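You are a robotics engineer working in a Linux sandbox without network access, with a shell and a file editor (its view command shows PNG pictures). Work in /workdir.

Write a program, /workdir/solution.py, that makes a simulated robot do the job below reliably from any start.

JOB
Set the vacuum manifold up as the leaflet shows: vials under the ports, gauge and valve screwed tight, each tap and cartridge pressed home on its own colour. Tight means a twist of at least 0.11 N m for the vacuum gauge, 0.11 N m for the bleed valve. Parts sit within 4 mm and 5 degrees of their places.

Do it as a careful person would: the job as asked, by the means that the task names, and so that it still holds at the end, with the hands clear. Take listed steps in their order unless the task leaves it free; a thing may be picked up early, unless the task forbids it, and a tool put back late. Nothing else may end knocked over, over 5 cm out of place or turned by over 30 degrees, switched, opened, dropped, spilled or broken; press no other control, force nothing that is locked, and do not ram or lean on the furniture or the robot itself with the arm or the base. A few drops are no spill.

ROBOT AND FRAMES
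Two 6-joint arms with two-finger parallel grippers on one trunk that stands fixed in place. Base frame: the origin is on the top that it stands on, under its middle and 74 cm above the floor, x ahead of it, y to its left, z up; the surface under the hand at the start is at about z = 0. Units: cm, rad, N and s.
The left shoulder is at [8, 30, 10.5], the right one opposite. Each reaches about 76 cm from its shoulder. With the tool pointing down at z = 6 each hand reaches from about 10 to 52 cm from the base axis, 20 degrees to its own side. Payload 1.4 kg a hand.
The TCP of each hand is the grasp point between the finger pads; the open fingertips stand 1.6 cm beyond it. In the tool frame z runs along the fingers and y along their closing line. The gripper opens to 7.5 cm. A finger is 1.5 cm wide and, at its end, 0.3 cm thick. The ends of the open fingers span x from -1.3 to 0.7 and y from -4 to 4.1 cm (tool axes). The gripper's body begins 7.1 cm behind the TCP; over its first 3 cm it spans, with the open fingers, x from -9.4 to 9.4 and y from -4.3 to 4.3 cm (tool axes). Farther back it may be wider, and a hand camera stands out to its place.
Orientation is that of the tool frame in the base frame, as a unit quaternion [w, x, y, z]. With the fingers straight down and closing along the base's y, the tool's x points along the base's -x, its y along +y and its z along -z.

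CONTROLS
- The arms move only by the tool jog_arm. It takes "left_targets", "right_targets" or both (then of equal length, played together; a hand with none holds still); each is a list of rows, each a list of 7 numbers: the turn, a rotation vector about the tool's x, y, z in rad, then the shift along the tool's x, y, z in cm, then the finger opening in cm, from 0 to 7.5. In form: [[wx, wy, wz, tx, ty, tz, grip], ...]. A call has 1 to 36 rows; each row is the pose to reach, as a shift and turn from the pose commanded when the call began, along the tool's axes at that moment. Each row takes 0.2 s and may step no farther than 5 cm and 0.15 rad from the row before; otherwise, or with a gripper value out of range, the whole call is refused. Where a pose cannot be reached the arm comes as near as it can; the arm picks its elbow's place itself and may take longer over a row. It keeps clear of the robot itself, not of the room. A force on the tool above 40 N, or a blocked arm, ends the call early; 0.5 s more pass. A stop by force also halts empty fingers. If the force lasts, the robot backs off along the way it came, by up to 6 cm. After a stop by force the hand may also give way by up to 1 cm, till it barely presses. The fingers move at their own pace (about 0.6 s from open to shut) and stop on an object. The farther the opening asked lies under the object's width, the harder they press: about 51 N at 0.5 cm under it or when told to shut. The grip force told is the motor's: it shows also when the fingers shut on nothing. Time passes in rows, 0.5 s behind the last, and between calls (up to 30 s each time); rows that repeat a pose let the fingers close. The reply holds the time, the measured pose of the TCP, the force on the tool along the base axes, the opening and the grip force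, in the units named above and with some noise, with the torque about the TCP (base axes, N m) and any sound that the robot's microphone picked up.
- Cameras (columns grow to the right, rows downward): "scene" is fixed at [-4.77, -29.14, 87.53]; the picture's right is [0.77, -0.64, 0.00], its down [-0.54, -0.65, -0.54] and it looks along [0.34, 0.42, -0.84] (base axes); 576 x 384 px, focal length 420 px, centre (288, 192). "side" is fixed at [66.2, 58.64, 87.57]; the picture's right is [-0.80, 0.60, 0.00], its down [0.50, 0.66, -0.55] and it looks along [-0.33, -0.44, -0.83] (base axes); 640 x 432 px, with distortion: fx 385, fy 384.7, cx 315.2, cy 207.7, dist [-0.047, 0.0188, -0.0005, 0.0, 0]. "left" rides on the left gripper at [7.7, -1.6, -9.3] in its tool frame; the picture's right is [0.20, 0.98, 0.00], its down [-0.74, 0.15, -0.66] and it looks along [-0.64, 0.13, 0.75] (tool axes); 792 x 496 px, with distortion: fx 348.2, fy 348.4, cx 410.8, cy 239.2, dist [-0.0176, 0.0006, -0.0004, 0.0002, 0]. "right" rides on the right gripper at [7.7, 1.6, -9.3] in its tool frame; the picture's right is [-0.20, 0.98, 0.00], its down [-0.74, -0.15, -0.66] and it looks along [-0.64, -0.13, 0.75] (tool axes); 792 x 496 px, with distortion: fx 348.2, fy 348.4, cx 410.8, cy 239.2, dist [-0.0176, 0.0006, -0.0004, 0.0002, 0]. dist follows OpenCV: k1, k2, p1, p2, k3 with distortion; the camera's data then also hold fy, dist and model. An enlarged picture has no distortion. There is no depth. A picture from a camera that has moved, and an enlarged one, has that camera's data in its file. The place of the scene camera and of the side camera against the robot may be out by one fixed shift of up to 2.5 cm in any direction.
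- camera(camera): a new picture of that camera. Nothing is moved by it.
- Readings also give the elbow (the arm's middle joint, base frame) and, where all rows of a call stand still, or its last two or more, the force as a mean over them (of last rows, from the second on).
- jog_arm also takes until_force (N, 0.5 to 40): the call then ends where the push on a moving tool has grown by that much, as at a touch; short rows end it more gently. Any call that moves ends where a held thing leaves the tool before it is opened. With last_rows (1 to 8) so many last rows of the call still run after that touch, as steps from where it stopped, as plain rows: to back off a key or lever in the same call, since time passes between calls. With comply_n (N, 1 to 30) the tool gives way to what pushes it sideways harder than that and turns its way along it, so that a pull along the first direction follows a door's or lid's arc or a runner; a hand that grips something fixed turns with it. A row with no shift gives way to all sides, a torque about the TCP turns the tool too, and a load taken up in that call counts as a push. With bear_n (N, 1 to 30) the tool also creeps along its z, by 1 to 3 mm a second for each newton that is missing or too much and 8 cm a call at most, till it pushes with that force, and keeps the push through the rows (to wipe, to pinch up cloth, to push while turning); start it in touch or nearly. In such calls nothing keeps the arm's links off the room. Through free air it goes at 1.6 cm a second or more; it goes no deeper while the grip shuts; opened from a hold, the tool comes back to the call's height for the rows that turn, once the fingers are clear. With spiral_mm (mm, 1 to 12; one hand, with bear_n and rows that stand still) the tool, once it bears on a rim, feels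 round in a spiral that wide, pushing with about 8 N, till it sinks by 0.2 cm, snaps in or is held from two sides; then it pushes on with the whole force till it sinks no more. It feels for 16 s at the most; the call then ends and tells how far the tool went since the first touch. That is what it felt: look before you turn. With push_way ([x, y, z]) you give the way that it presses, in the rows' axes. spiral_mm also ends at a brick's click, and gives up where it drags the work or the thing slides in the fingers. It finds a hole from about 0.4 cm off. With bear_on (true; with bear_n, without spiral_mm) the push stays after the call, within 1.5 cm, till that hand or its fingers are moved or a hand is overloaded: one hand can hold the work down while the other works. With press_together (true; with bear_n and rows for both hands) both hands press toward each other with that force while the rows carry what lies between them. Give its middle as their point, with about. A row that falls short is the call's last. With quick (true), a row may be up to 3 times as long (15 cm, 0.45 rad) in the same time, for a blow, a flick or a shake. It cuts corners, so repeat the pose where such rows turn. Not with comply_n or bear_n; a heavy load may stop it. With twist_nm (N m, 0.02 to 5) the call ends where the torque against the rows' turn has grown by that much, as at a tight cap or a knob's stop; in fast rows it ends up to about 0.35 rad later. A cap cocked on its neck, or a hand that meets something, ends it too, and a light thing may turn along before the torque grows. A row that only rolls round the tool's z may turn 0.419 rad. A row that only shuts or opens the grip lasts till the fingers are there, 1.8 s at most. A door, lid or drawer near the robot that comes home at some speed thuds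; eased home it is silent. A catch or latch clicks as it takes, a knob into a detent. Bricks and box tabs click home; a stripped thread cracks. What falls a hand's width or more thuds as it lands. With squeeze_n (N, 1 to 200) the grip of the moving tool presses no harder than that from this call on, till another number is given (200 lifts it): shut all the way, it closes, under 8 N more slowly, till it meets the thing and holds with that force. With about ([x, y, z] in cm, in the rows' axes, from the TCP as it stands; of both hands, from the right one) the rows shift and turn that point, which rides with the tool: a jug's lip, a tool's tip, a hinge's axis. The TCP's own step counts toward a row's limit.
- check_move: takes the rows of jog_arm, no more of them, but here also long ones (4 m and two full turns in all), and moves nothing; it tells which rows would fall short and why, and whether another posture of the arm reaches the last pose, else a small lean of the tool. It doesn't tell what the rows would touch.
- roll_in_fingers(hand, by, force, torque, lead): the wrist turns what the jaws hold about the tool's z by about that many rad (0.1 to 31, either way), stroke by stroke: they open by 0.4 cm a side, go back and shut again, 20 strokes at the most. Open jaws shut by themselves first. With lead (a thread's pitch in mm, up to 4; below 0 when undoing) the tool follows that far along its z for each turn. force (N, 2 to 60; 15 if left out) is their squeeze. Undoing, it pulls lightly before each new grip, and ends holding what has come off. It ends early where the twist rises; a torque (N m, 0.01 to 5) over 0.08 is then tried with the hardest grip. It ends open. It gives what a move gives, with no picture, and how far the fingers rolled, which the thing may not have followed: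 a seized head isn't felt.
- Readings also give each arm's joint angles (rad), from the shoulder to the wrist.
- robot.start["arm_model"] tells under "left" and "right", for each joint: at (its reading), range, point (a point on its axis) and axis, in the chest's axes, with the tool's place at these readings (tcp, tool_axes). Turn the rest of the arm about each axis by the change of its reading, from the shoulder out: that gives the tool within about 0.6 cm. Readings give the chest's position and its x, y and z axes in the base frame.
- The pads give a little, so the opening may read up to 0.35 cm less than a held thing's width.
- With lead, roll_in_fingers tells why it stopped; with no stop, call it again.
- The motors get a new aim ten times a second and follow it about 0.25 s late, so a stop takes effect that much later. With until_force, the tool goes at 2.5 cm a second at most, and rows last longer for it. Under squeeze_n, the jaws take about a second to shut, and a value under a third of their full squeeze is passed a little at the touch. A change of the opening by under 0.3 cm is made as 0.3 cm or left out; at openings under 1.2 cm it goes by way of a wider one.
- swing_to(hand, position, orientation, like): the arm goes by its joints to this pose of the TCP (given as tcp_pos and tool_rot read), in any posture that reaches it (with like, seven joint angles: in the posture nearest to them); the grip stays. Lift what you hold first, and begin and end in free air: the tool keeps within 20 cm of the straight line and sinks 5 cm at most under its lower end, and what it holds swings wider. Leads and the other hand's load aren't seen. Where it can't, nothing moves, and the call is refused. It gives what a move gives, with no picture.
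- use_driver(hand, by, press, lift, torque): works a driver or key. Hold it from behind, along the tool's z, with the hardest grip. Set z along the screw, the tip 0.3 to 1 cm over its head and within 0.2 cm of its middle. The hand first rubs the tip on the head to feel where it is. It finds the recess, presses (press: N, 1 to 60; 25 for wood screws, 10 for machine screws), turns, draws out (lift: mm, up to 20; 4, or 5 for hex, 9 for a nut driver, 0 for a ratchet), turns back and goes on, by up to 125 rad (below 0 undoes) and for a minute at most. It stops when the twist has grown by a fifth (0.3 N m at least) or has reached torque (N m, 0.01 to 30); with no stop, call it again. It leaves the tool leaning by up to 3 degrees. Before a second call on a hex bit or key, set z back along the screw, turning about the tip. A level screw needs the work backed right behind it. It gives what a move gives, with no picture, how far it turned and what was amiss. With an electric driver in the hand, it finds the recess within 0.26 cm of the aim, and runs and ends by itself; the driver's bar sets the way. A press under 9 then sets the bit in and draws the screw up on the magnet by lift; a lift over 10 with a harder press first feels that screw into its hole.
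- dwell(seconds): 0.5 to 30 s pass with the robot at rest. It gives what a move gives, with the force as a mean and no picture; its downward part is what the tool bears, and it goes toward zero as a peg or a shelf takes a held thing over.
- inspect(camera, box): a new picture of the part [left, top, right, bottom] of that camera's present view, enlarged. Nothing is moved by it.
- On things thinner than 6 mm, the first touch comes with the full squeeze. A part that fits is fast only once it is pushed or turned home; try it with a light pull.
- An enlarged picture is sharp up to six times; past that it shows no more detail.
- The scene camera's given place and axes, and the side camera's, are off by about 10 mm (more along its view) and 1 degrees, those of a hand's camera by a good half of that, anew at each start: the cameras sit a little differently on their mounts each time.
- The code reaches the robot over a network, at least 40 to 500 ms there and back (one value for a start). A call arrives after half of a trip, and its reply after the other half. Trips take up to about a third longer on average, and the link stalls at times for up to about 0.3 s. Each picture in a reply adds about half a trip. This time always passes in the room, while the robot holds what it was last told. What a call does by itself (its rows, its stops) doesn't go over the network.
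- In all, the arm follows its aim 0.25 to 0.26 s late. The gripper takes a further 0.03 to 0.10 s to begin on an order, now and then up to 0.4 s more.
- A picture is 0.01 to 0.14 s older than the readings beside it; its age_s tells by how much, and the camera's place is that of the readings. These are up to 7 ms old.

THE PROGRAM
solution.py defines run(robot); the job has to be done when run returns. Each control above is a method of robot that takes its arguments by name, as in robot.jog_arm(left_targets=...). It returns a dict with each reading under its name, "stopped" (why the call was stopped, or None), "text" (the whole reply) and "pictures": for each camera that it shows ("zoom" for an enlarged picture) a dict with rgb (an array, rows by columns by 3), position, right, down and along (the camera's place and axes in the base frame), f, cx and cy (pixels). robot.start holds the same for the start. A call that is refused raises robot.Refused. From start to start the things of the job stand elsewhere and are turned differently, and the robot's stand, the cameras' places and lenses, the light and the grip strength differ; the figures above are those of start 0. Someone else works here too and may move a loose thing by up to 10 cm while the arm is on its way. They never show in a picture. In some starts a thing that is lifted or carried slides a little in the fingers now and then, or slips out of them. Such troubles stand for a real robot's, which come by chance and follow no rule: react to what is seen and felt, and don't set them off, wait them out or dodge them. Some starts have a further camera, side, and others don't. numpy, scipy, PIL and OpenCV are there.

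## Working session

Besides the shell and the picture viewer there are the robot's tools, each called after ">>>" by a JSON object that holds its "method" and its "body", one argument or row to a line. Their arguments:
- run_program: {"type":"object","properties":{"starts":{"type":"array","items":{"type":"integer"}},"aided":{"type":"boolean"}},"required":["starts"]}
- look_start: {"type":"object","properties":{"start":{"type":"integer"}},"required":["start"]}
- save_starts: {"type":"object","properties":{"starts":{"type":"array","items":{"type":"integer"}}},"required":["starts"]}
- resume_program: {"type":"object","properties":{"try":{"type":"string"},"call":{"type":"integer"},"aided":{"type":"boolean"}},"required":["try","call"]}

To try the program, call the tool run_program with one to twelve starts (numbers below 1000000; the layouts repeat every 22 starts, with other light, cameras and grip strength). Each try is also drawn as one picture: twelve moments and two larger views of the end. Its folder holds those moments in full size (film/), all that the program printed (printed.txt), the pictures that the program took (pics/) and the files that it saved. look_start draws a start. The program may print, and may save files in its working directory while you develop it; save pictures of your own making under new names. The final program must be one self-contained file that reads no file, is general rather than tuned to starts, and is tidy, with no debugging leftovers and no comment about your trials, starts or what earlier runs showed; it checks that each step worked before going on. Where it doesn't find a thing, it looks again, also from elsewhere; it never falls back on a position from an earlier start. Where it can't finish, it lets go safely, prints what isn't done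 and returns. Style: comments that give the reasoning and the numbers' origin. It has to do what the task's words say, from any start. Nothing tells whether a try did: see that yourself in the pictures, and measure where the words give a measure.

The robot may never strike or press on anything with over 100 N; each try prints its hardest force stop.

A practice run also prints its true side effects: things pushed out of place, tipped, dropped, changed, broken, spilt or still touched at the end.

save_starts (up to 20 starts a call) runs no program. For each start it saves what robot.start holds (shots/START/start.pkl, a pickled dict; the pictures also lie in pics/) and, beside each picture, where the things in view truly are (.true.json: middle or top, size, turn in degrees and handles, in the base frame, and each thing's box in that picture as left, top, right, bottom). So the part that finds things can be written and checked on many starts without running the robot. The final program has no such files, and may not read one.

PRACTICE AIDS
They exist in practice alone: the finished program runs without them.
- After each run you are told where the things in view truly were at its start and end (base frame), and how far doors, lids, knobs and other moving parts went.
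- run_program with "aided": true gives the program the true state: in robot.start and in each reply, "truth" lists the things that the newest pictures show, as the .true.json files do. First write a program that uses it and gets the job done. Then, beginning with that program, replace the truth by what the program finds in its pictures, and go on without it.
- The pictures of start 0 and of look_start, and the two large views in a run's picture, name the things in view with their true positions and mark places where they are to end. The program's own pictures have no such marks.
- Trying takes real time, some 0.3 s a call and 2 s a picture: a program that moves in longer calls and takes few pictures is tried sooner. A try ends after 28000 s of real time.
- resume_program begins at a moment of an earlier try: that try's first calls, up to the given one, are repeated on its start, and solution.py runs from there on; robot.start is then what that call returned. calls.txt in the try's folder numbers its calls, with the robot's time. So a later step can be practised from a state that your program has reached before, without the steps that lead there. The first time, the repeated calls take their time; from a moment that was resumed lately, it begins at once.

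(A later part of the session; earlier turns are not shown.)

```bash
cd /workdir; cat src/g_plan.py
```

```text
from f_arm import *  #dev


# ======================================================================================
# Ways through the air
# ======================================================================================

AIR, HEADROOM = 1.5, 9.5        # gap kept on the way; height kept, so that a vial that was moved is still cleared
RANDOM = np.random.default_rng(0)


def carried(arm):
    if arm.load is None:
        return None
    return np.c_[apply(inv(arm.load.grip), arm.load.balls[:, :3]), arm.load.balls[:, 3]]


def distances(side, Q):
    """Way (cm) of the hand's outer points from each posture to the next."""
    P = apply(forward(side, Q), [[0, 0, 4], [10, 0, -11], [-9, 0, -8]])
    return norm(np.diff(P, axis=0), axis=2).max(1)


def between(side, a, b, step=1.5):
    rough = a + np.outer(np.linspace(0, 1, 9), b - a)
    return a + np.outer(np.linspace(0, 1, int(8 * distances(side, rough).max() / step) + 2), b - a)


def freedom(world, arm, Q, opening):
    gap, low = world.room(arm, Q, opening, AIR, load=carried(arm))
    return np.stack([gap, np.minimum(low, HEADROOM)], 1)


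def route(world, arm, start, goal, opening):
    """Postures from start to goal that keep clear. Near its ends a way may be as tight as these are.
    Where the straight way is blocked, two random trees grow from the ends till they meet."""
    ends = freedom(world, arm, np.array([start, goal]), opening)
    at_ends = forward(arm.side, np.array([start, goal]))[:, :3, 3]
    size = np.array([1.5, 1.5, 1.2, 0.8, 0.8, 0.6])         # how much each joint moves the hand

    def advance(a, b, margin):
        """The way from a to b, and how many of its postures are clear."""
        Q = between(arm.side, a, b)
        tools = forward(arm.side, Q)
        away = norm(tools[:, None, :3, 3] - at_ends, axis=2)
        need = (ends - [0.05, 0.3] + np.maximum(away - 2, 0)[..., None] * [0.08, 0.25] * margin).min(1)
        clear = (freedom(world, arm, Q, opening) >= np.minimum(need, margin * np.array([AIR, HEADROOM])) - 0.01).all(1)
        again, reach = inverse(arm.side, tools)     # the robot is told poses, so each must give its posture back
        clear &= (np.abs(again - Q).max(1) < 0.01) & (reach > -0.03)
        return Q, np.argmin(np.r_[True, clear[1:], False])

    def linked(a, b, margin):
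        Q, count = advance(a, b, margin)
        return count == len(Q)

    if linked(start, goal, 1):
        return between(arm.side, start, goal)
    trees = [[[start]], [[goal]]]       # each node is kept as the whole way to it
    for n in range(500):
        margin = 1 if n < 120 else 0.5
        near, far = trees[n % 2], trees[1 - n % 2]
        # Most free ways have the arm raised.
        aim = start + RANDOM.uniform() * (goal - start) + RANDOM.normal([0, -0.4, -0.1, -0.1, 0, 0], 0.25 + n / 600)
        way = min(near, key=lambda way: norm((way[-1] - aim) * size)) if n % 3 else near[RANDOM.integers(len(near))]
        Q, count = advance(way[-1], np.clip(aim, Q_LOW + 0.05, Q_HIGH - 0.05), margin)
        if count < 3:
            continue
        near.append(way + [Q[min(count, 14) - 1]])
        back = min(far, key=lambda way: norm((way[-1] - near[-1][-1]) * size))
        if linked(near[-1][-1], back[-1], margin):
            stops = (near[-1] + back[::-1])[::1 - 2 * (n % 2)]
            way = [0]
            while way[-1] < len(stops) - 1:         # skip the stops that are not needed
                way.append(next((k for k in range(len(stops) - 1, way[-1] + 1, -1)
                                 if linked(stops[way[-1]], stops[k], margin)), way[-1] + 1))
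            return np.vstack([between(arm.side, stops[i], stops[j]) for i, j in zip(way, way[1:])])
    raise NoWay(f"no free way for the {arm.side} arm")


def column(world, arm, M, opening, way=EZ):
    """Postures from the tool pose M straight up (or along way), till the hand is in free air or can go no farther."""
    Q, reach = arm.model.solve(shift(np.outer(np.arange(0, 16, 0.7), way)) @ M)
    gap, low = freedom(world, arm, Q, opening).T
    worse = (reach < min(0.03, reach[0] - 0.001)) | (gap < min(gap[0] - 0.15, 0.3))
    done = (gap >= AIR) & (low >= HEADROOM)
    return Q[:min(np.argmax(np.r_[worse, True]), np.argmax(np.r_[done, True]) + 1)]


def paced(side, Q, speed):
    """The rows (0.2 s each) that run through Q at speed cm a row, with a soft start and end."""
    way = np.r_[0, np.cumsum(np.maximum(distances(side, Q), 22 * np.abs(np.diff(Q, axis=0)).max(1)))]
    marks = [0.0]
    while marks[-1] < way[-1]:
        marks.append(marks[-1] + min(speed, 0.7 + 0.6 * marks[-1], 0.5 + 0.35 * (way[-1] - marks[-1])))
    return np.stack([np.interp(marks[1:] or [0], way, q) for q in Q.T], 1)


def travel(world, arm, M, opening=None, way=EZ):
    """Rise, cross over and come down (against way) to the tool pose M. An empty hand sets its opening aloft."""
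    opening = opening if arm.load is None else None
    widest = max(arm.opening, opening or 0)
    up, down = column(world, arm, arm.tool, arm.opening), column(world, arm, M, opening or arm.opening, way)[::-1]
    across = route(world, arm, up[-1], down[0], widest)
    if opening is not None and abs(opening - arm.grip) > 0.25:
        if len(up) > 1:
            arm.follow(paced(arm.side, up, 3))
        up, arm.grip = up[-1:], float(opening)
    arm.follow(paced(arm.side, np.vstack([up, across, down]), 3.6))


def glide(world, arm, M, speed=2.0):
    """Go straight to a tool pose near by if that way is no tighter than its ends, else travel there."""
    Q = arm.line(M, 0.7)
    gap, low = freedom(world, arm, np.vstack([arm.q, Q]), arm.grip).T
    if gap.min() < min(gap[0], gap[-1], 0.6) - 0.1 or low.min() < min(low[0], low[-1]) - 0.3 or len(Q) > 30 \
            or np.abs(np.diff(np.vstack([arm.q, Q]), axis=0)).max() > 0.25:
        return travel(world, arm, M)
    arm.follow(paced(arm.side, np.vstack([arm.q, Q]), speed))


# ======================================================================================
# Grips. A grip is the tool's pose in the thing's frame. Round parts take it from any side.
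# ======================================================================================

# For each kind: the radius where it is held, heights for grips from the side and from the top, the squeeze (N).
# The deeper grips from the top are there because an upright hand reaches only 15 to 17 cm high.
HOLDS = {"tap": (0.56, [2.8, 3.05, 3.25], [2.9, 1.9], 45), "cartridge": (0.8, [2.8, 3.8, 4.8, 5.8], [], 45),
         "vial": (0.8, [4.0, 5.5, 6.8], [6.7, 5.9], 18), "valve": (1.32, [2.35], [2.1, 1.0], 45),
         "gauge": (2.085, [2.4], [2.1, 1.0], 45), "rack": (None, [], [7.2, 5.9], 50), "cover": (None, [], [4.5], 50),
         "tank": (None, [], [TANK_TOP - 0.9], 50)}
# Where else a part can be taken to get it out of a corner: waists (radius, height), and its length.
MAKESHIFTS = {"tap": ([(0.18, 0.05)], 3.58), "cartridge": ([(0.2, 0.05), (0.8, 1.7), (0.8, 6.4)], None),
              "vial": ([(0.8, 1.2), (0.8, 2.5)], None), "valve": ([(0.75, 0.75)], 3.17), "gauge": ([(0.75, 0.75)], 3.3)}
PAD_END = np.array([[0.74, 1.15], [0.6, TIP], [-0.3, TIP], [-0.54, 1.07], [-1.35, 0.1]])      # x, z


def leaning_grip(slant, flip, height, pad):
    """The tool leans by slant from the part's axis toward its x. pad: the pads' point (x, z) on that axis."""
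    sin, cos = np.sin(slant), np.cos(slant)
    return frame([-sin, 0, -cos], flip * np.array([-cos, 0, sin]), [0, 0, height]) @ shift(-pad[0], 0, -pad[1])


class Grips:
    """Some grips, each with its pose, the width between the jaws, its cost and how far it leans from the axis."""

    def __init__(self, rows, is_round):
        self.poses, self.widths, self.costs, self.slants = (np.array(v) for v in zip(*rows))
        self.turns = turn(EZ, np.arange(24 if is_round else 1) * PI / 12)


def side_grip(slant, flip, height, past):
    """A grip from the side in which the fingers reach past the part's axis by just so much."""
    inward, pad = np.array([flip * np.cos(slant), np.sin(slant)]), np.array([0.1, 0.9])
    return leaning_grip(slant, flip, height, pad + ((PAD_END @ inward).max() - past - pad @ inward) * inward)


def grips_for(kind):
    radius, sides, tops, _ = HOLDS[kind]
    rows = []
    for flip in (1, -1):
        if kind == "tank":      # by the middle of a wall
            rows += [(turn(EZ, k * PI / 2) @ shift(0, TANK_HALF[1 - k % 2] - TANK_WALL / 2, 0) @ leaning_grip(slant, flip, tops[0], (0, 0.3)),
                      TANK_WALL, slant, slant) for k in range(4) for slant in np.radians([0, 15, 30])]
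            continue
        if radius is None:
            half, y = (2.02, 1.28) if kind == "rack" else (2.48, 1.8)
            rows += [(flat(0, y, k * PI / 2) @ leaning_grip(slant, flip, h, (0, 0.3)),
                      2 * half + 0.25 if k % 2 else 1.1, slant + 1.5 * (k % 2), slant)
                     for k in range(4) for slant in np.radians([0, 10, 20, 30, 40]) for h in tops]
            # Flat grips, high on the handle, reach a plate that someone has pushed far off.
            rows += [(flat(0, y, k * PI / 2) @ leaning_grip(slant, flip, tops[0] + 0.6, (0, 0.6)),
                      2 * half + 0.25 if k % 2 else 1.1, 3 + slant, slant) for k in range(4) for slant in np.radians([48, 56, 64, 72])]
            continue
        for slant in np.radians([0, 10, 20, 30]):
            # A deep grip that leans meets the axis farther up the pads, at the part's top.
            rows += [(leaning_grip(slant, flip, tops[0], (0.1 - 0.35 * depth, 0.65 - depth)), 2 * radius, 0.2 * depth, slant)
                     for depth in tops[0] - np.array(tops)] if tops else []
        deepest = min(radius - 0.17, 1.0)       # the bench under a lying part stops the fingers
        for slant in np.radians([42, 48, 55, 61, 68, 78, 90, 105, 120, 135]):
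            rows += [(side_grip(slant, flip, h, past), 2 * radius, 0.5 / past - 0.3, slant)
                     for past in (deepest, deepest - 0.15 * (1 + (radius > 1))) for h in sides]
        waists, length = MAKESHIFTS[kind]
        rows += [(side_grip(slant, flip, h, past), 2 * r, 1.2 + 0.5 / past, slant)
                 for r, h in waists for slant in np.radians([60, 75, 90, 105, 120]) for past in (deepest, 0.3)]
        if length:      # from end to end
            rows += [(shift(0, 0, length / 2) @ turn(EX, PI / 2) @ side_grip(PI / 2, flip, 0, deepest), length, 2, PI / 2)]
        if kind in BOSSES:      # for one that stands on its head
            rows += [(leaning_grip(slant, flip, 2.2, (0.1, 0.75)), 2 * radius, 2, slant) for slant in np.radians([128, 135, 142])]
    return Grips(rows, radius is not None)


GRIPS = {kind: grips_for(kind) for kind in HOLDS}


def present_grip(thing):
    """The grip that a thing is held in, turned about its axis so that it compares with those of GRIPS."""
    M, is_round = thing.grip, HOLDS[thing.kind][0] is not None
    M = turn(EZ, np.arctan2(M[0, 1], M[1, 1]) * is_round) @ M
    return Grips([(M, thing.width, 0, angle_between(M[:3, 2], -EZ))], is_round)


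class Options:
    """For each grip of a thing at M: the cost of its best side, the tool's pose and the opening for it, and the grip.

    The arm must reach there and lift higher. A hand that takes the thing has the thing in its way too.
    askew: let the open hand stand turned and shifted against a light part, which the jaws square up as they shut.
    """

    def __init__(self, world, arm, thing, M, taking, lift, wanted=True, extra=None, askew=False):
        held = thing.holder is arm and not taking
        grips = present_grip(thing) if held else GRIPS[thing.kind]
        count = len(grips.poses)
        self.cost, self.opening = np.full(count, np.inf), np.zeros(count)
        self.tool, self.grip = np.zeros((2, count, 4, 4))
        style, side = (k.ravel() for k in np.meshgrid(np.flatnonzero(np.ones(count) * wanted), np.arange(len(grips.turns))))
        level = np.arctan2(M[2, 1], M[2, 0]) if len(grips.turns) > 1 else 0     # a lying part's side that is up
        local = turn(EZ, level) @ grips.turns[side] @ grips.poses[style]
        tools = M @ local
        lean = np.abs(tools[:, 2, 1])       # of the closing line: jaws that lean press a lying part aside
        keep = np.flatnonzero((tools[:, 2, 2] < (-0.6 if askew else 0.05)) & (lean < 0.45))
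        draw = np.random.default_rng(0)     # the same tries each time, so that what was planned is found again
        keep = draw.choice(keep, 2500) if askew and len(keep) else keep
        style, local, tools, cost = style[keep], local[keep], tools[keep], 4 * lean[keep]
        if askew:
            yaw, aside, roll = draw.uniform(-0.55, 0.55, (3, len(keep)))
            about, roll = shift(tools[:, :3, 3]), 0.5 * roll * np.abs(local[:, 2, 1])       # a roll is for grips on the ends
            tools = shift(aside[:, None] * tools[:, :3, 1] * [1, 1, 0]) @ about @ turn(EZ, yaw) @ inv(about) @ tools @ turn(EX, roll)
            cost += 1 + 3 * np.abs(yaw) + 2 * np.abs(aside) + 4 * np.abs(roll)
        keep = inverse(arm.side, tools)[1] > -0.1
        style, local, tools, cost = style[keep], local[keep], tools[keep], cost[keep]
        if not len(style):
            return
        Q, reach = arm.model.solve(tools, 2)
        reach = np.minimum(reach, arm.model.solve(shift(0, 0, lift) @ tools, 1)[1] + 0.03)
        # A grip that is only planned had better leave some margin, as the real one will be a little off it.
        cost += np.where(reach > 0.03, 0.12 / np.clip(reach, 0.04, 0.4) + 5 * (reach < 0.07) * (not held), np.inf)
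        cost += 0 if extra is None else extra(tools, Q)
        for hand, tried in thing.failed:        # what has gone wrong once is not tried in just the same way
            cost += 2 * (hand == arm.side) * (norm(to_twist(inv(tried) @ tools) * [8, 8, 8, 1, 1, 1], axis=1) < 2.5)
        width, gap, opening = grips.widths[style], np.full(len(style), -1.0), np.zeros(len(style))
        own = thing.shape.placed(M) if taking else []
        for w in np.unique(width):
            k = np.flatnonzero(np.isfinite(cost) & (width == w))
            balls = hand_balls(arm.side, round(w, 1))
            k = k[(apply(tools[k], balls[:, :3])[..., 2] - balls[:, 3]).min(1) > 0.05]
            if taking and len(k):       # the shut jaws must bear on nothing but the part's waist
                k = k[room_between(thing.shape.solids, apply(local[k], balls[:, :3]), balls[:, 3], 0.1) > -0.1]
            for spare in (0.25, 0.4, 0.6, 0.9, 1.4)[:4 + askew] if taking else (0.45,):
                if not len(k):
                    break
                outer, low = world.room(arm, Q[k], w + 2 * spare, 0.8, [thing, *world.arms.values()])
                balls = hand_balls(arm.side, round(w + 2 * spare, 1))
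                inner = room_between(own, apply(tools[k], balls[:, :3]), balls[:, 3], 0.8)
                now = np.minimum(inner, outer)
                better = (now > gap[k]) & (low > 0.06)
                gap[k[better]], opening[k[better]] = now[better], w + 2 * spare
                k = k[(outer > inner) & (low > 0.06)]       # these may gain by a wider opening
        # If nothing else is left, a finger may graze something: the arm is soft, and a light part gives way.
        cost += np.where(gap > (-0.05 if held else -0.12 if askew else 0.06),
                         0.4 / (np.maximum(gap, 0) + 0.04) - 60 * np.minimum(gap, 0), np.inf)
        for k in np.argsort(-cost):
            n = style[k]
            self.cost[n], self.tool[n], self.opening[n], self.grip[n] = cost[k], tools[k], opening[k], local[k]
```

```bash
cd /workdir; sed -n 1,120p src/j_survey.py
```

```text
from i_find import *  #dev
from harness import log  #dev


# ======================================================================================
# The first look round: calibrate both arms and picture the whole bench
# ======================================================================================

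def point_doubt(points, covariance):
    """The largest standard deviation (cm) of points of a thing whose pose has this covariance."""
    J = np.concatenate([-skew(points), np.broadcast_to(np.eye(3), (len(points), 3, 3))], 2)
    return np.sqrt(np.einsum("nij,jk,nik->n", J, covariance, J).max() / 3)


class Scout:
    def __init__(self, robot):
        self.world, self.survey = World(), Survey()
        self.world.arms = self.arms = {side: Arm(robot, model) for side, model in self.survey.arms.items()}
        self.eyes = Eyes(robot, self.world, self.survey)
        self.pictures, self.sighted, self.calibrating = [], set(), True
        add = self.world.add
        self.holders, self.leaflet = add(Thing("holders", holders_shape())), add(Thing("leaflet", leaflet_shape()))
        self.rack, self.cover = add(Thing("rack", rack_shape())), add(Thing("cover", cover_shape()))
        self.walls, self.unseen = add(Thing("walls", walls_shape())), add(Thing("unseen", unseen_shape()))
        self.unseen.pose, self.tank = np.eye(4), add(Thing("tank", tank_shape()))
        self.vials = [add(Thing(f"vial {k + 1}", vial_shape(), "vial")) for k in range(5)]
        self.fittings = [add(Thing("gauge", gauge_shape())), add(Thing("valve", valve_shape()))]
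        self.taps, self.cartridges = ([add(Thing(f"{name} {kind}", shape(colour), kind, name)) for name, colour in COLOURS.items()]
                                      for kind, shape in (("tap", tap_shape), ("cartridge", cartridge_shape)))
        self.parts = self.vials + self.fittings + self.taps + self.cartridges

    def other(self, arm):
        return self.arms["left" if arm.side == "right" else "right"]

    def nearest(self, point):
        return self.arms["left" if point[1] > 0 else "right"]

    def park(self, arm):
        if np.abs(arm.q - arm.parked).max() > 0.1:
            self.go(arm, arm.parked, None)

    def reach(self, arm, M, opening=None):
        """Travel to a tool pose. The other arm makes way if it has to."""
        other, q = self.other(arm), arm.model.solve(M)[0]
        if other.load is None and self.world.room(arm, q[None], arm.grip, 2, self.world.things.values())[0] < 2:
            self.park(other)
        try:
            travel(self.world, arm, M, opening)
        except NoWay:
            if other.load is not None:
                raise
            self.park(other)
            travel(self.world, arm, M, opening)

    def go(self, arm, q, opening=7.5):
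        """Take an arm to a posture, and tell whether it has got there."""
        try:
            travel(self.world, arm, arm.model.tool(q), opening)
        except Trouble:
            return False
        return True

    def snap(self, arm):
        picture = self.eyes.take(arm)
        self.pictures.append(picture)
        if self.calibrating:
            if len(self.survey.finger_sightings[arm.side]) < 5:
                self.sight_fingers(picture)
            for thing in (self.holders, self.cover, self.rack):
                self.sight(thing, picture)
            self.solve()
        return picture

    def sight_fingers(self, picture):
        """The fingers in a picture tie the camera to the place where things are gripped."""
        shape, tool = fingers_shape(picture.opening), self.survey.arms[picture.side].tool(picture.q)
        first = not self.survey.finger_sightings[picture.side]
        guesses = slide(shape, tool, picture, 1.5, keep=3) if first else [tool]
        result = max((fit(shape, M, [picture], spread(1, 0.7), narrowing(0.6 if first else 0.2, 0.06))
                      for M in guesses), key=lambda r: r.score)
        if result.score > 0.5:
            self.survey.add_fingers(picture, result)

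    def sight(self, thing, picture):
        if (thing, picture) in self.sighted:
            return
        screens, result = self.world.screens(picture, [thing]), None
        if thing.mark is not None:
            outline = Outline(picture, thing.shape, thing.pose, screens)
            if len(outline.points) < 0.3 * outline.all or norm(thing.pose[:3, 3] - picture.pose[:3, 3]) > 55:
                return
            doubt = self.survey.doubt(picture.side, picture.q, thing.pose, thing.mark)
            reach = 0.25 + 2.5 * point_doubt(outline.points, doubt)
            if reach < 1.3:
                result = fit(thing.shape, thing.pose, [picture], 4 * doubt + spread(0.3, 0.1),
                             narrowing(reach, 0.12), lambda p: screens)
                # Once it lies on the right edges, the picture alone is to speak.
                result = fit(thing.shape, result.pose, [picture], spread(3, 1), (0.15, 0.1), lambda p: screens)
        if result is None or result.score < 0.5:
            result = find_pattern(thing, picture, screens) if thing.kind in PATTERNS else None
        if result is None or (thing.mark is not None and norm(result.pose[:3, 3] - thing.pose[:3, 3]) > 9):
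            return
        if thing.mark is None:
            if result.score < 0.6 or result.seen < 150:
                return
            thing.mark = Mark(result.pose)
        self.sighted.add((thing, picture))
        self.survey.add(picture, thing.mark, result)

    def solve(self):
        self.survey.solve(3)
        for thing in self.world.things.values():
            if thing.mark is not None:
                thing.pose = thing.mark.pose
        for picture in self.pictures:
            before = picture.pose
            self.survey.update(picture)
            picture.robot = [s.moved(picture.pose @ inv(before)) for s in picture.robot]
        if self.holders.pose is not None:
            self.walls.pose = self.holders.pose
```

```bash
cd /workdir; sed -n 1,338p src/b_vision.py
```

```text
from a_geom import *  #dev


# ======================================================================================
# Pictures, shapes, and the fit of a shape's edges to pictures
# ======================================================================================

# Brightness and two colour differences. They are linear in R, G, B, so blur does not move an edge.
OPPONENT = np.array([[1 / 3, 1 / 3, 1 / 3], [0.7, -0.7, 0], [0.4, 0.4, -0.8]], np.float32)
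# What lies inside an edge, against outside. The fourth channel is the faint green of glass.
LIGHT, DARK, GLASS, ANY = np.eye(4)[0], -np.eye(4)[0], np.eye(4)[3], np.zeros(4)


def tint(rgb):
    v = OPPONENT @ np.array(rgb, float)
    return unit([0, v[1], v[2], 0])


COLOURS = {"red": tint([175, 30, 30]), "yellow": tint([205, 165, 25]), "green": tint([30, 125, 60]),
           "blue": tint([25, 65, 165]), "purple": tint([105, 45, 150])}       # in the ports' order
BRASS = tint([170, 115, 20])


class Picture:
    """One picture with its camera's data. pose is the best knowledge of where the camera stood."""

    def __init__(self, data, balance=None):
        self.rgb = data["rgb"]
        self.f, self.fy = data["f"], data.get("fy", data["f"])
        self.centre = np.array([data["cx"], data["cy"]])
        self.dist = np.array(data.get("dist", np.zeros(5)), float)
        self.given = self.pose = trued(pose(np.array([data["right"], data["down"], data["along"]]).T, data["position"]))
        self.size = np.array(self.rgb.shape[1::-1])
        self.balance = self.grey_balance() if balance is None else balance
        self.side = self.q = self.opening = None

    def grey_balance(self):
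        """Gains that make the bench, which fills most of a picture, grey."""
        px = self.rgb[::6, ::6].reshape(-1, 3).astype(float)
        grey = (px.min(1) > 0.6 * px.max(1)) & (px.max(1) < 250) & (px.mean(1) > np.percentile(px.mean(1), 40))
        middle = np.median(px[grey], 0) if grey.sum() > 50 else np.ones(3)
        return (middle.mean() / middle).astype(np.float32)

    @property
    def image(self):
        return channels(self).astype(np.float32) / 32

    def at(self, uv):
        return sample(channels(self), uv).astype(np.float32) / 32

    def pixels(self, P):
        """Pixels of points given in the camera's frame."""
        z = np.maximum(P[..., 2], 0.3)
        x, y = np.clip(P[..., 0] / z, -3, 3), np.clip(P[..., 1] / z, -3, 3)
        k1, k2, p1, p2, _ = self.dist
        r = x * x + y * y
        g = 1 + r * (k1 + k2 * r)
        return np.stack([self.f * (x * g + 2 * p1 * x * y + p2 * (r + 2 * x * x)),
                         self.fy * (y * g + p1 * (r + 2 * y * y) + 2 * p2 * x * y)], -1) + self.centre

    def project(self, P):
        return self.pixels((np.asarray(P, float) - self.pose[:3, 3]) @ self.pose[:3, :3])

    def inside(self, uv, border=3):
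        return ((uv > border) & (uv < self.size - 1 - border)).all(-1)

    def rays(self, uv):
        K = np.array([[self.f, 0, self.centre[0]], [0, self.fy, self.centre[1]], [0, 0, 1]])
        xy = cv2.undistortPoints(np.asarray(uv, float).reshape(-1, 1, 2), K, self.dist)[:, 0]
        return unit(np.c_[xy, np.ones(len(xy))] @ self.pose[:3, :3].T)

    def on_level(self, uv, z):
        d = self.rays(uv)
        return self.pose[:3, 3] + d * ((z - self.pose[2, 3]) / np.minimum(d[:, 2], -0.02))[:, None]


@functools.lru_cache(maxsize=32)
def channels(picture):
    """Brightness, two colour differences and the tint of glass, in 32nds to save memory."""
    smooth = cv2.GaussianBlur(picture.rgb.astype(np.float32), (0, 0), 0.7)
    # Glass is about 4 % greener than what lies behind it. The logarithm makes that the same in the shade.
    logs = cv2.log(cv2.transform(cv2.GaussianBlur(smooth, (0, 0), 1.1), np.c_[np.diag(picture.balance), [8] * 3]))
    green = np.clip(cv2.transform(logs, np.float32([[-0.6, 1, -0.4]])), -0.05, 0.12) * 700
    return (cv2.merge([cv2.transform(smooth, OPPONENT * picture.balance), green]) * 32).astype(np.int16)


def sample(image, uv):
    """The image's values at pixels uv (rows x columns x 2), interpolated."""
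    return cv2.remap(image, np.ascontiguousarray(uv, np.float32), None, cv2.INTER_LINEAR,
                     borderMode=cv2.BORDER_REPLICATE)


class Solid:
    """A box, or a cone along z, round the origin of M. planes: rows (normal, offset) that bound it there."""

    def __init__(self, M, half, planes, is_round):
        self.M, self.half, self.planes, self.is_round = M, np.asarray(half, float), planes, is_round
        self.centre, self.radius = M[:3, 3], norm(self.half[is_round:])
        self.normals = planes[:, :3] @ M[:3, :3].T
        self.offsets = planes[:, 3] + self.normals @ self.centre
        self.extent = np.minimum(np.abs(M[:3, :3]) @ self.half, self.radius)

    def moved(self, M):
        return Solid(M @ self.M, self.half, self.planes, self.is_round)

    def gap(self, P):
        """Distance of points from the body (a cone counts with its wide end); below 0 inside."""
        d = np.abs((P - self.centre) @ self.M[:3, :3])
        if self.is_round:
            d = np.stack([np.hypot(d[..., 0], d[..., 1]), d[..., 2]], -1)
        d = d - self.half[self.is_round:]
        return norm(np.maximum(d, 0), axis=-1) + np.minimum(d.max(-1), 0)

    def entry(self, P, eye, skin):
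        """What share of the way from eye to each point lies before the body, shrunk by skin (1: all of it)."""
        slope = (P - eye) @ self.normals.T
        t = (self.offsets - skin - self.normals @ eye) / np.where(np.abs(slope) < 1e-9, 1e-9, slope)
        enter = np.where(slope < 0, t, 0).max(-1, initial=0)
        return np.where(enter < np.where(slope >= 0, t, 1).min(-1, initial=1), enter, 1)


def box(x, y, z):
    low, high = np.array([x, y, z], float).T
    half = (high - low) / 2
    return Solid(shift(low + half), half, np.c_[np.r_[np.eye(3), -np.eye(3)], np.r_[half, half]], 0)


def cone(z0, z1, r0, r1=None, x=0.0, y=0.0):
    r1 = r0 if r1 is None else r1
    a, r, h = np.arange(16) * PI / 8, max(r0, r1), (z1 - z0) / 2
    sides = unit(np.c_[np.cos(a), np.sin(a), np.full(16, (r0 - r1) / (2 * h))])
    planes = np.c_[np.r_[sides, [EZ, -EZ]], np.r_[np.full(16, sides[0, 0] * (r0 + r1) / 2), h, h]]
    return Solid(shift(x, y, z0 + h), [r, r, h], planes, 1)


def rod(a, b, radius):
    return cone(0, norm(b - a), radius).moved(frame(b - a, [0.3, 0.5, 0.1], a))


def free_sight(solids, P, eye, skin=0.03):
    """What share of the way from eye to each point is free."""
    out, ray = np.ones(len(P)), P - eye
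    length = np.maximum((ray * ray).sum(1), 1e-9)
    for s in solids:
        to = s.centre - eye
        along = ray @ to
        t = np.clip(along / length, 0, out)
        near = np.flatnonzero(to @ to - t * (2 * along - t * length) < s.radius ** 2)
        if len(near):
            out[near] = np.minimum(out[near], s.entry(P[near], eye, skin))
    return out


def hidden(solids, P, eye, skin=0.03):
    return free_sight(solids, P, eye, skin) < 1


# An edge is a table with a row for each point on it: place, tangent, the way out, what lies inside.
NO_EDGES = np.zeros((0, 13))


def edge_rows(P, tangent, out, look):
    return np.hstack([np.broadcast_to(v, (len(P), np.shape(v)[-1])) for v in (P, tangent, out, look)])


def moved_edges(M, rows):
    return np.hstack([apply(M, rows[:, :3]), rows[:, 3:6] @ M[:3, :3].T, rows[:, 6:9] @ M[:3, :3].T, rows[:, 9:]])


def line(a, b, n, out=EZ, look=ANY):
    a, b = np.array(a, float), np.array(b, float)
    return edge_rows(a + np.outer((np.arange(n) + 0.5) / n, b - a), unit(b - a), out, look)


def circle(x, y, z, r, n, look=ANY):
    a = (np.arange(n) + 0.5) * 2 * PI / n
    out = np.c_[np.cos(a), np.sin(a), np.zeros(n)]
    return edge_rows([x, y, z] + r * out, np.cross(EZ, out), out, look)


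def rectangle(x, y, z, nx, ny, look=ANY, corner=0.3):
    """A level rectangle, without its corners, which are rounded."""
    return np.vstack([line([x[0] + corner, y[k], z], [x[1] - corner, y[k], z], nx, (2 * k - 1) * EY, look)
                      for k in (0, 1)] +
                     [line([x[k], y[0] + corner, z], [x[k], y[1] - corner, z], ny, (2 * k - 1) * EX, look)
                      for k in (0, 1)])


def flanks(eye, z0, z1, r0, r1, n, look=ANY, x=0.0, y=0.0):
    """The two outlines of a cone along z, as seen from eye."""
    v = eye - [x, y, z0]
    cos = (r0 + (r1 - r0) / (z1 - z0) * v[2]) / max(np.hypot(v[0], v[1]), 1e-6)
    if abs(cos) >= 0.98:
        return NO_EDGES
    rows = []
    for a in np.arctan2(v[1], v[0]) + np.arccos(cos) * np.array([-1, 1]):
        out = np.array([np.cos(a), np.sin(a), 0])
        rows.append(line([x, y, z0] + r0 * out, [x, y, z1] + r1 * out, n, out, look))
    return np.vstack(rows)


class Shape:
    """A thing's solids and edges in its own frame. curved(eye) gives the edges that depend on the view;
    faint is the least contrast that counts as an edge."""

    def __init__(self, solids, edges=(), curved=None, faint=1.0, clear=False):
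        self.solids, self.curved, self.faint, self.clear = list(solids), curved, faint, clear
        self.edges = np.vstack([NO_EDGES, *edges])

    def seen_from(self, eye):
        rows = self.edges if self.curved is None else np.vstack([self.edges, self.curved(eye)])
        return rows if self.clear else rows[~hidden(self.solids, rows[:, :3], eye)]

    def placed(self, M):
        return [s.moved(M) for s in self.solids]


class Outline:
    """The edges of a shape at pose M that a picture should show: pixels, normals and looks."""

    def __init__(self, picture, shape, M, screens=()):
        self.picture, self.faint = picture, shape.faint
        rows = shape.seen_from(apply(inv(M), picture.pose[:3, 3]))
        self.all = len(rows)
        to_camera = inv(picture.pose) @ M
        P = apply(to_camera, rows[:, :3])
        keep = (P[:, 2] > 2) & picture.inside(picture.pixels(P))
        keep[keep] = ~hidden(screens, apply(M, rows[keep, :3]), picture.pose[:3, 3], -0.1)
        self.rows = rows[keep]
        self.points, self.look = self.rows[:, :3], self.rows[:, 9:]
        self.scale = picture.f / P[keep, 2].mean() if keep.any() else 1         # px for a cm
        self.place(M)

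    def place(self, M):
        to_camera = inv(self.picture.pose) @ M
        self.uv, along, out = self.picture.pixels(apply(to_camera, np.vstack(
            [self.points, self.points + 0.01 * self.rows[:, 3:6], self.points + 0.01 * self.rows[:, 6:9]]))
        ).reshape(3, -1, 2)
        normal = unit((along - self.uv)[:, ::-1] * [1, -1])
        self.normal = normal * np.where((normal * (out - self.uv)).sum(1) < 0, -1, 1)[:, None]

    def contrast(self, reach, step=0.5):
        """How well the picture shows each edge at offsets along its normal (1: a fair edge)."""
        gap = max(1, round(1 / step))
        offsets = np.arange(-round(reach / step) - 2 * gap, round(reach / step) + 2 * gap + 1) * step
        v = self.picture.at(self.uv[:, None] + offsets[:, None] * self.normal[:, None])
        change = v[:, gap:-3 * gap] - v[:, 3 * gap:-gap]
        # In the shade a colour is faint, but its share of the brightness stays. Where that share steps, so does an edge.
        hue = (v[..., 1:3] * self.look[:, None, 1:3]).sum(2) / (v[..., 0] + 12)
        any_step = ~self.look.any(1)[:, None] | (hue[:, :-4 * gap] > np.maximum(hue[:, 4 * gap:], 0) + 0.07)
        strength = np.where(any_step, norm(change[..., :3], axis=2), (change * self.look[:, None]).sum(2))
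        # A fair edge steps by 5 % of the brightness round it, and by more than the grain.
        return offsets[2 * gap:-2 * gap], strength / (2.5 + 0.05 * v[:, 2 * gap:-2 * gap, 0]) / self.faint

    def match(self, reach):
        """For each point the offset (px) of the edge that it most likely is, and whether there is one."""
        offsets, c = self.contrast(reach + 0.5, max(0.5, reach / 16))
        peak = (c[:, 1:-1] >= c[:, :-2]) & (c[:, 1:-1] > c[:, 2:]) & (c[:, 1:-1] > 1)
        merit = peak * np.sqrt(np.abs(c[:, 1:-1])) * np.exp(-0.5 * (offsets[1:-1] / (0.7 * reach)) ** 2)
        k, i = np.arange(len(c)), merit.argmax(1) + 1
        a, b, d = c[k, i - 1], c[k, i], c[k, i + 1]
        fine = 0.5 * (a - d) / np.minimum(a - 2 * b + d, -1e-6) * (offsets[1] - offsets[0])
        return offsets[i] + np.clip(fine, -1, 1), peak.any(1)

    def support(self, moves, slack, count):
        """How well the picture shows about count of the edges, give or take slack, after each of these moves (px)."""
        pick = slice(None, None, max(1, len(self.points) // count))
        uv, normal, look = self.uv[pick] + moves[:, None], self.normal[pick] * slack * 0.8, self.look[pick]
        a, b = self.picture.at(uv - normal), self.picture.at(uv + normal)
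        c = np.where(look.any(1), ((a - b) * look).sum(2), 0.6 * norm((a - b)[..., :3], axis=2))
        return np.tanh(np.maximum(c, -2) / (2.5 + 0.025 * (a + b)[..., 0]) / (3 * self.faint)).mean(1)

    def jacobian(self, M):
        """Pixels along the normal for each unit of a twist in the shape's frame."""
        to_camera = inv(self.picture.pose) @ M
        P = apply(to_camera, self.points)
        g = self.normal * self.picture.f / P[:, 2:]
        g = np.c_[g, -(g * P[:, :2]).sum(1) / P[:, 2]] @ to_camera[:3, :3]
        return np.c_[np.cross(self.points, g), g]


class Fit:
    """pose; info: what the pictures tell about it; seen: edge points in view; score: the share found."""

    def __init__(self, M, info, seen, score):
        self.pose, self.info, self.seen, self.score = M, info, seen, score


def fit(shape, M, pictures, prior, reaches, screens=lambda picture: (), mean=None):
    """Move a shape from M till its edges lie on the pictures' edges. prior: covariance round mean (or M).
    reaches: how far (cm, but 2 px at least) an edge is sought in each round."""
    mean = M if mean is None else mean
    stiffness = np.linalg.inv(prior)
    for n, reach in enumerate(reaches):
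        if n % 2 == 0:
            outlines = [o for o in (Outline(p, shape, M, screens(p)) for p in pictures) if len(o.points) > 3]
        if not outlines:
            return Fit(M, np.zeros((6, 6)), 0, 0.0)
        rows, seen = [], 0
        for o in outlines:
            o.place(M)
            pixels = np.clip(reach * o.scale, 2, 60)
            offset, ok = o.match(pixels)
            rows.append(np.c_[o.jacobian(M), offset, np.full(len(ok), pixels)][ok])
            seen += len(ok)
        rows = np.vstack(rows)
        J, error, pixels = rows[:, :6], rows[:, 6], rows[:, 7]
        back, x = to_twist(inv(M) @ mean), np.zeros(6)
        # Neighbouring points err alike, so each counts as no better than 1.5 px.
        for width in (0.5, 0.35, 0.25, 0.25, 0.25):
            weight = 1 / (1 + ((error - J @ x) / (width * pixels)) ** 2) ** 2 / np.maximum(1.5, pixels / 2) ** 2
            info = J.T @ (J * weight[:, None])
            x = np.linalg.solve(info + stiffness, J.T @ (weight * error) + stiffness @ back)
        M = M @ from_twist(x)
    return Fit(trued(M), info, seen, (np.abs(error - J @ x) < pixels / 2).sum() / seen)


def narrowing(first, last):
    """Reaches for a fit, each two thirds of the one before."""
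    return np.geomspace(max(first, last), last, 2 + int(np.log(max(first / last, 1)) / 0.4))


def slide(shape, M, picture, reach, screens=(), keep=1):
    """Poses that show the shape slid across the picture (by up to reach cm) onto the best matches."""
    o = Outline(picture, shape, M, screens)
    if len(o.points) < 8:
        return [M]
    reach *= o.scale
    step = max(1.5, reach / 14)
    grid = np.arange(-reach, reach + 0.1, step)
    moves = np.stack(np.meshgrid(grid, grid), -1).reshape(-1, 2)
    merit = o.support(moves, step, 150)
    out = []
    for _ in range(keep):
        best = moves[merit.argmax()]
        merit[norm(moves - best, axis=1) < 3 * step] = -1
        out.append(shift(picture.pose[:3, :2] @ best / o.scale) @ M)
    return out
```

```bash
cd /workdir; grep -n "def tap_shape" -A48 src/c_shapes.py; sed -n 1,70p src/h_eyes.py
```

```text
53:def tap_shape(colour):
54-    """The lever points along x."""
55-    body = turned([(0, 0), (0.17, 0), (0.19, 0.78), (0.55, 0.78), (0.6, 0.86), (0.6, 2.42), (0.54, 2.42), (0.54, 3.58),
56-                   (0, 3.58)], [colour] * 8, step=0.15)
57-    lever = (0.55, 1.28), span(0.18), (1.07, 2.2)
58-    return Shape(body.solids + [box(*lever)], [], lambda eye: np.vstack([body.curved(eye), box_outline(eye, *lever, 6)]))
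59-
60-
61-def cartridge_shape(colour):
62-    profile = [(0, 0), (0.18, 0), (0.21, 0.75), (0.455, 0.75), (0.8, 1.07), (0.8, 3.79), (0.8, 7.22), (1.045, 7.22),
63-               (1.045, 7.4), (0, 7.4)]
64-    return turned(profile, [ANY] * 5 + [colour] * 4, [(3.79, 0.8, colour)])
65-
66-
67-def vial_shape():
68-    """Glass, with a white band under its mouth."""
69-    dim = DARK + 0.2 * GLASS
70-    return turned([(0, 0), (0.6, 0), (0.8, 0.27), (0.8, 5.4), (0.8, 6.63), (0.8, 7.5), (0, 7.5)],
71-                  [dim, dim, dim, ANY, dim, dim], [(5.4, 0.8, -dim), (6.63, 0.8, dim)], step=0.15, faint=0.6)
72-
73-
74-def valve_shape():
75-    return turned([(0, 0), (0.42, 0), (0.42, 0.6), (0.78, 0.6), (0.78, 1.5), (1.32, 1.5), (1.32, 3.17), (0, 3.17)],
76-                  [BRASS] * 7, extra=[circle(0, 0, 3.17, 0.27, 12, DARK)])
77-
78-
79-def gauge_shape():
80-    profile = [(0, 0), (0.425, 0), (0.425, 0.6), (0.8, 0.6), (0.8, 1.5), (1.6, 1.5), (2.085, 1.67), (2.085, 3.15),
81-               (1.96, 3.3), (0, 3.3)]
82-    return turned(profile, [BRASS] * 4 + [DARK] * 5, extra=[circle(0, 0, 3.3, 1.87, 40, LIGHT)], step=0.25)
83-
84-
85-def handle(x, y, z):
86-    """The flat grip of the rack or the cover: its solid and its edges."""
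87-    posts = [line([a, b, z[0] + 0.3], [a, b, z[1] - 0.3], 4, unit([a, b - np.mean(y), 0])) for a in x for b in y]
88-    return box(x, y, z), np.vstack([rectangle(x, y, z[1], 8, 2), *posts])
89-
90-
91-PORTS = [np.array([3.8 * k, -2.42]) for k in range(-2, 3)]     # in the cover, and the holes under them in the rack
92-SCREWED_IN = 0.44       # of a thread of 0.6 cm, when it is tight
93-BOSSES = {"gauge": np.array([-7.2, 3.18]), "valve": np.array([7.2, 3.18])}
94-COVER_UNDER, COVER_TOP, PORT_TOP, BOSS_TOP = 2.0, 3.2, 4.05, 4.1
95-RACK_FLOOR, VIAL_SEAT, RACK_TOP = 0.25, 0.43, 4.6
96-
97-
98-def cover_shape():
99-    x, y = span(11.22), span(5.72)
100-    grip, edges = handle(span(2.48), span(0.55, 1.8), (COVER_TOP, 6.15))
101-    solids = [box(x, y, (COVER_UNDER, COVER_TOP)), grip]
from g_plan import *  #dev


# ======================================================================================
# Taking pictures
# ======================================================================================

class Eyes:
    def __init__(self, robot, world, survey):
        self.robot, self.world, self.survey = robot, world, survey
        self.lenses = {side: Picture(robot.start["pictures"][side]) for side in SIDES}
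        self.balance = {}

    def shown(self, side, cameras, P, opening, solids=()):
        """For each pose of a hand's camera, which of the points it would show past the fingers and the solids."""
        lens, local = self.lenses[side], apply(inv(cameras), P)
        uv = lens.pixels(local)
        seen = (local[..., 2] > 4) & lens.inside(uv, 12)
        cell = (np.where(seen[..., None], uv, 0) / 8).astype(int)
        seen &= ~self.blind(side, round(opening, 1))[cell[..., 1], cell[..., 0]]
        for row, M in zip(seen, cameras if len(solids) else ()):
            row[row] = ~hidden(solids, P[row], M[:3, 3])
        return seen

    @functools.cache
    def blind(self, side, opening):
        """Cells of 8 x 8 px that the hand itself covers in its camera's picture."""
        lens = self.lenses[side]
        u, v = np.meshgrid(np.arange(4, lens.size[0] + 4, 8), np.arange(4, lens.size[1] + 4, 8))
        rays = np.stack([(u - lens.centre[0]) / lens.f, (v - lens.centre[1]) / lens.f, np.ones(u.shape)], -1)
        mount = self.survey.arms[side].mount
        covered = hidden(hand_solids(opening), apply(mount, 40 * rays.reshape(-1, 3)), mount[:3, 3])
        return cv2.dilate(covered.reshape(u.shape).astype(np.uint8), np.ones((3, 3), np.uint8)) > 0

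    def viewpoints(self, arm, targets, distance, elevation=(35, 90), count=150):
        """Postures, clear of everything, in which the hand's camera faces one of the targets."""
        n = 20 * count
        around, up = RANDOM.uniform(-PI, PI, n), np.arcsin(RANDOM.uniform(*np.sin(np.radians(elevation)), n))
        back = np.c_[np.cos(around) * np.cos(up), np.sin(around) * np.cos(up), np.sin(up)]
        eyes = RANDOM.choice(np.reshape(targets, (-1, 3)), n) + back * RANDOM.uniform(*distance, (n, 1))
        # The fingers fill the picture's lower part, so the camera aims a little under the target.
        tools = frame(-back, RANDOM.normal(size=(n, 3)), eyes) @ turn(EX, -0.27) @ inv(arm.model.mount)
        Q, reach = inverse(arm.side, tools)
        Q = Q[(reach > 0.1) & (np.abs(Q[:, 4]) < 1.2) & (tools[:, 2, 2] < 0.2)][:2 * count]
        gap, low = self.world.room(arm, Q, arm.grip, 3, load=carried(arm))
        return Q[(gap >= 3) & (low > HEADROOM + 1)][:count]

    def lookouts(self, arm, target):
        """Postures in which the hand's camera has the target anywhere in its view, with the camera's poses.
        An arm can face only what lies outward of it, but the camera's view is wide."""
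        heading = np.arctan2(target[1] - 30 * SIDES[arm.side], target[0] - 6)
        low, high = [heading - 1.4, -1.1, 0.6, -1.3, -1.25, -1.9], [heading + 1.4, 0.9, 2.7, 1.4, 1.25, 1.9]
        Q = np.clip(RANDOM.uniform(low, high, (12000, 6)), Q_LOW + 0.1, Q_HIGH - 0.1)
        tools = forward(arm.side, Q)
        local = apply(inv(tools @ arm.model.mount), target)
        again, reach = inverse(arm.side, tools)
        Q = Q[(np.abs(local[:, :2]) < [0.85, 0.5] * local[:, 2:]).all(1) & (local[:, 2] > 11) & (tools[:, 2, 3] > HEADROOM + 2)
              & (reach > 0.08) & (np.abs(again - Q).max(1) < 0.01)]
        return Q, arm.model.camera(Q)

    def take(self, arm, centre=None, radius=None):
        """A picture from a hand, enlarged round a ball if one is given."""
        lens, eye = self.lenses[arm.side], arm.model.camera(arm.q)
        if centre is None:
            picture = Picture(self.robot.camera(camera=arm.side)["pictures"][arm.side])
        else:
            local = apply(inv(eye), centre)
            half = lens.size / 2 * np.clip(radius * lens.f / max(local[2], 1) / (lens.size[1] / 2), 1 / 6, 1)
            middle = np.clip(lens.pixels(local), half, lens.size - half)
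            reply = self.robot.inspect(camera=arm.side, box=np.r_[middle - half, middle + half].round().tolist())
```

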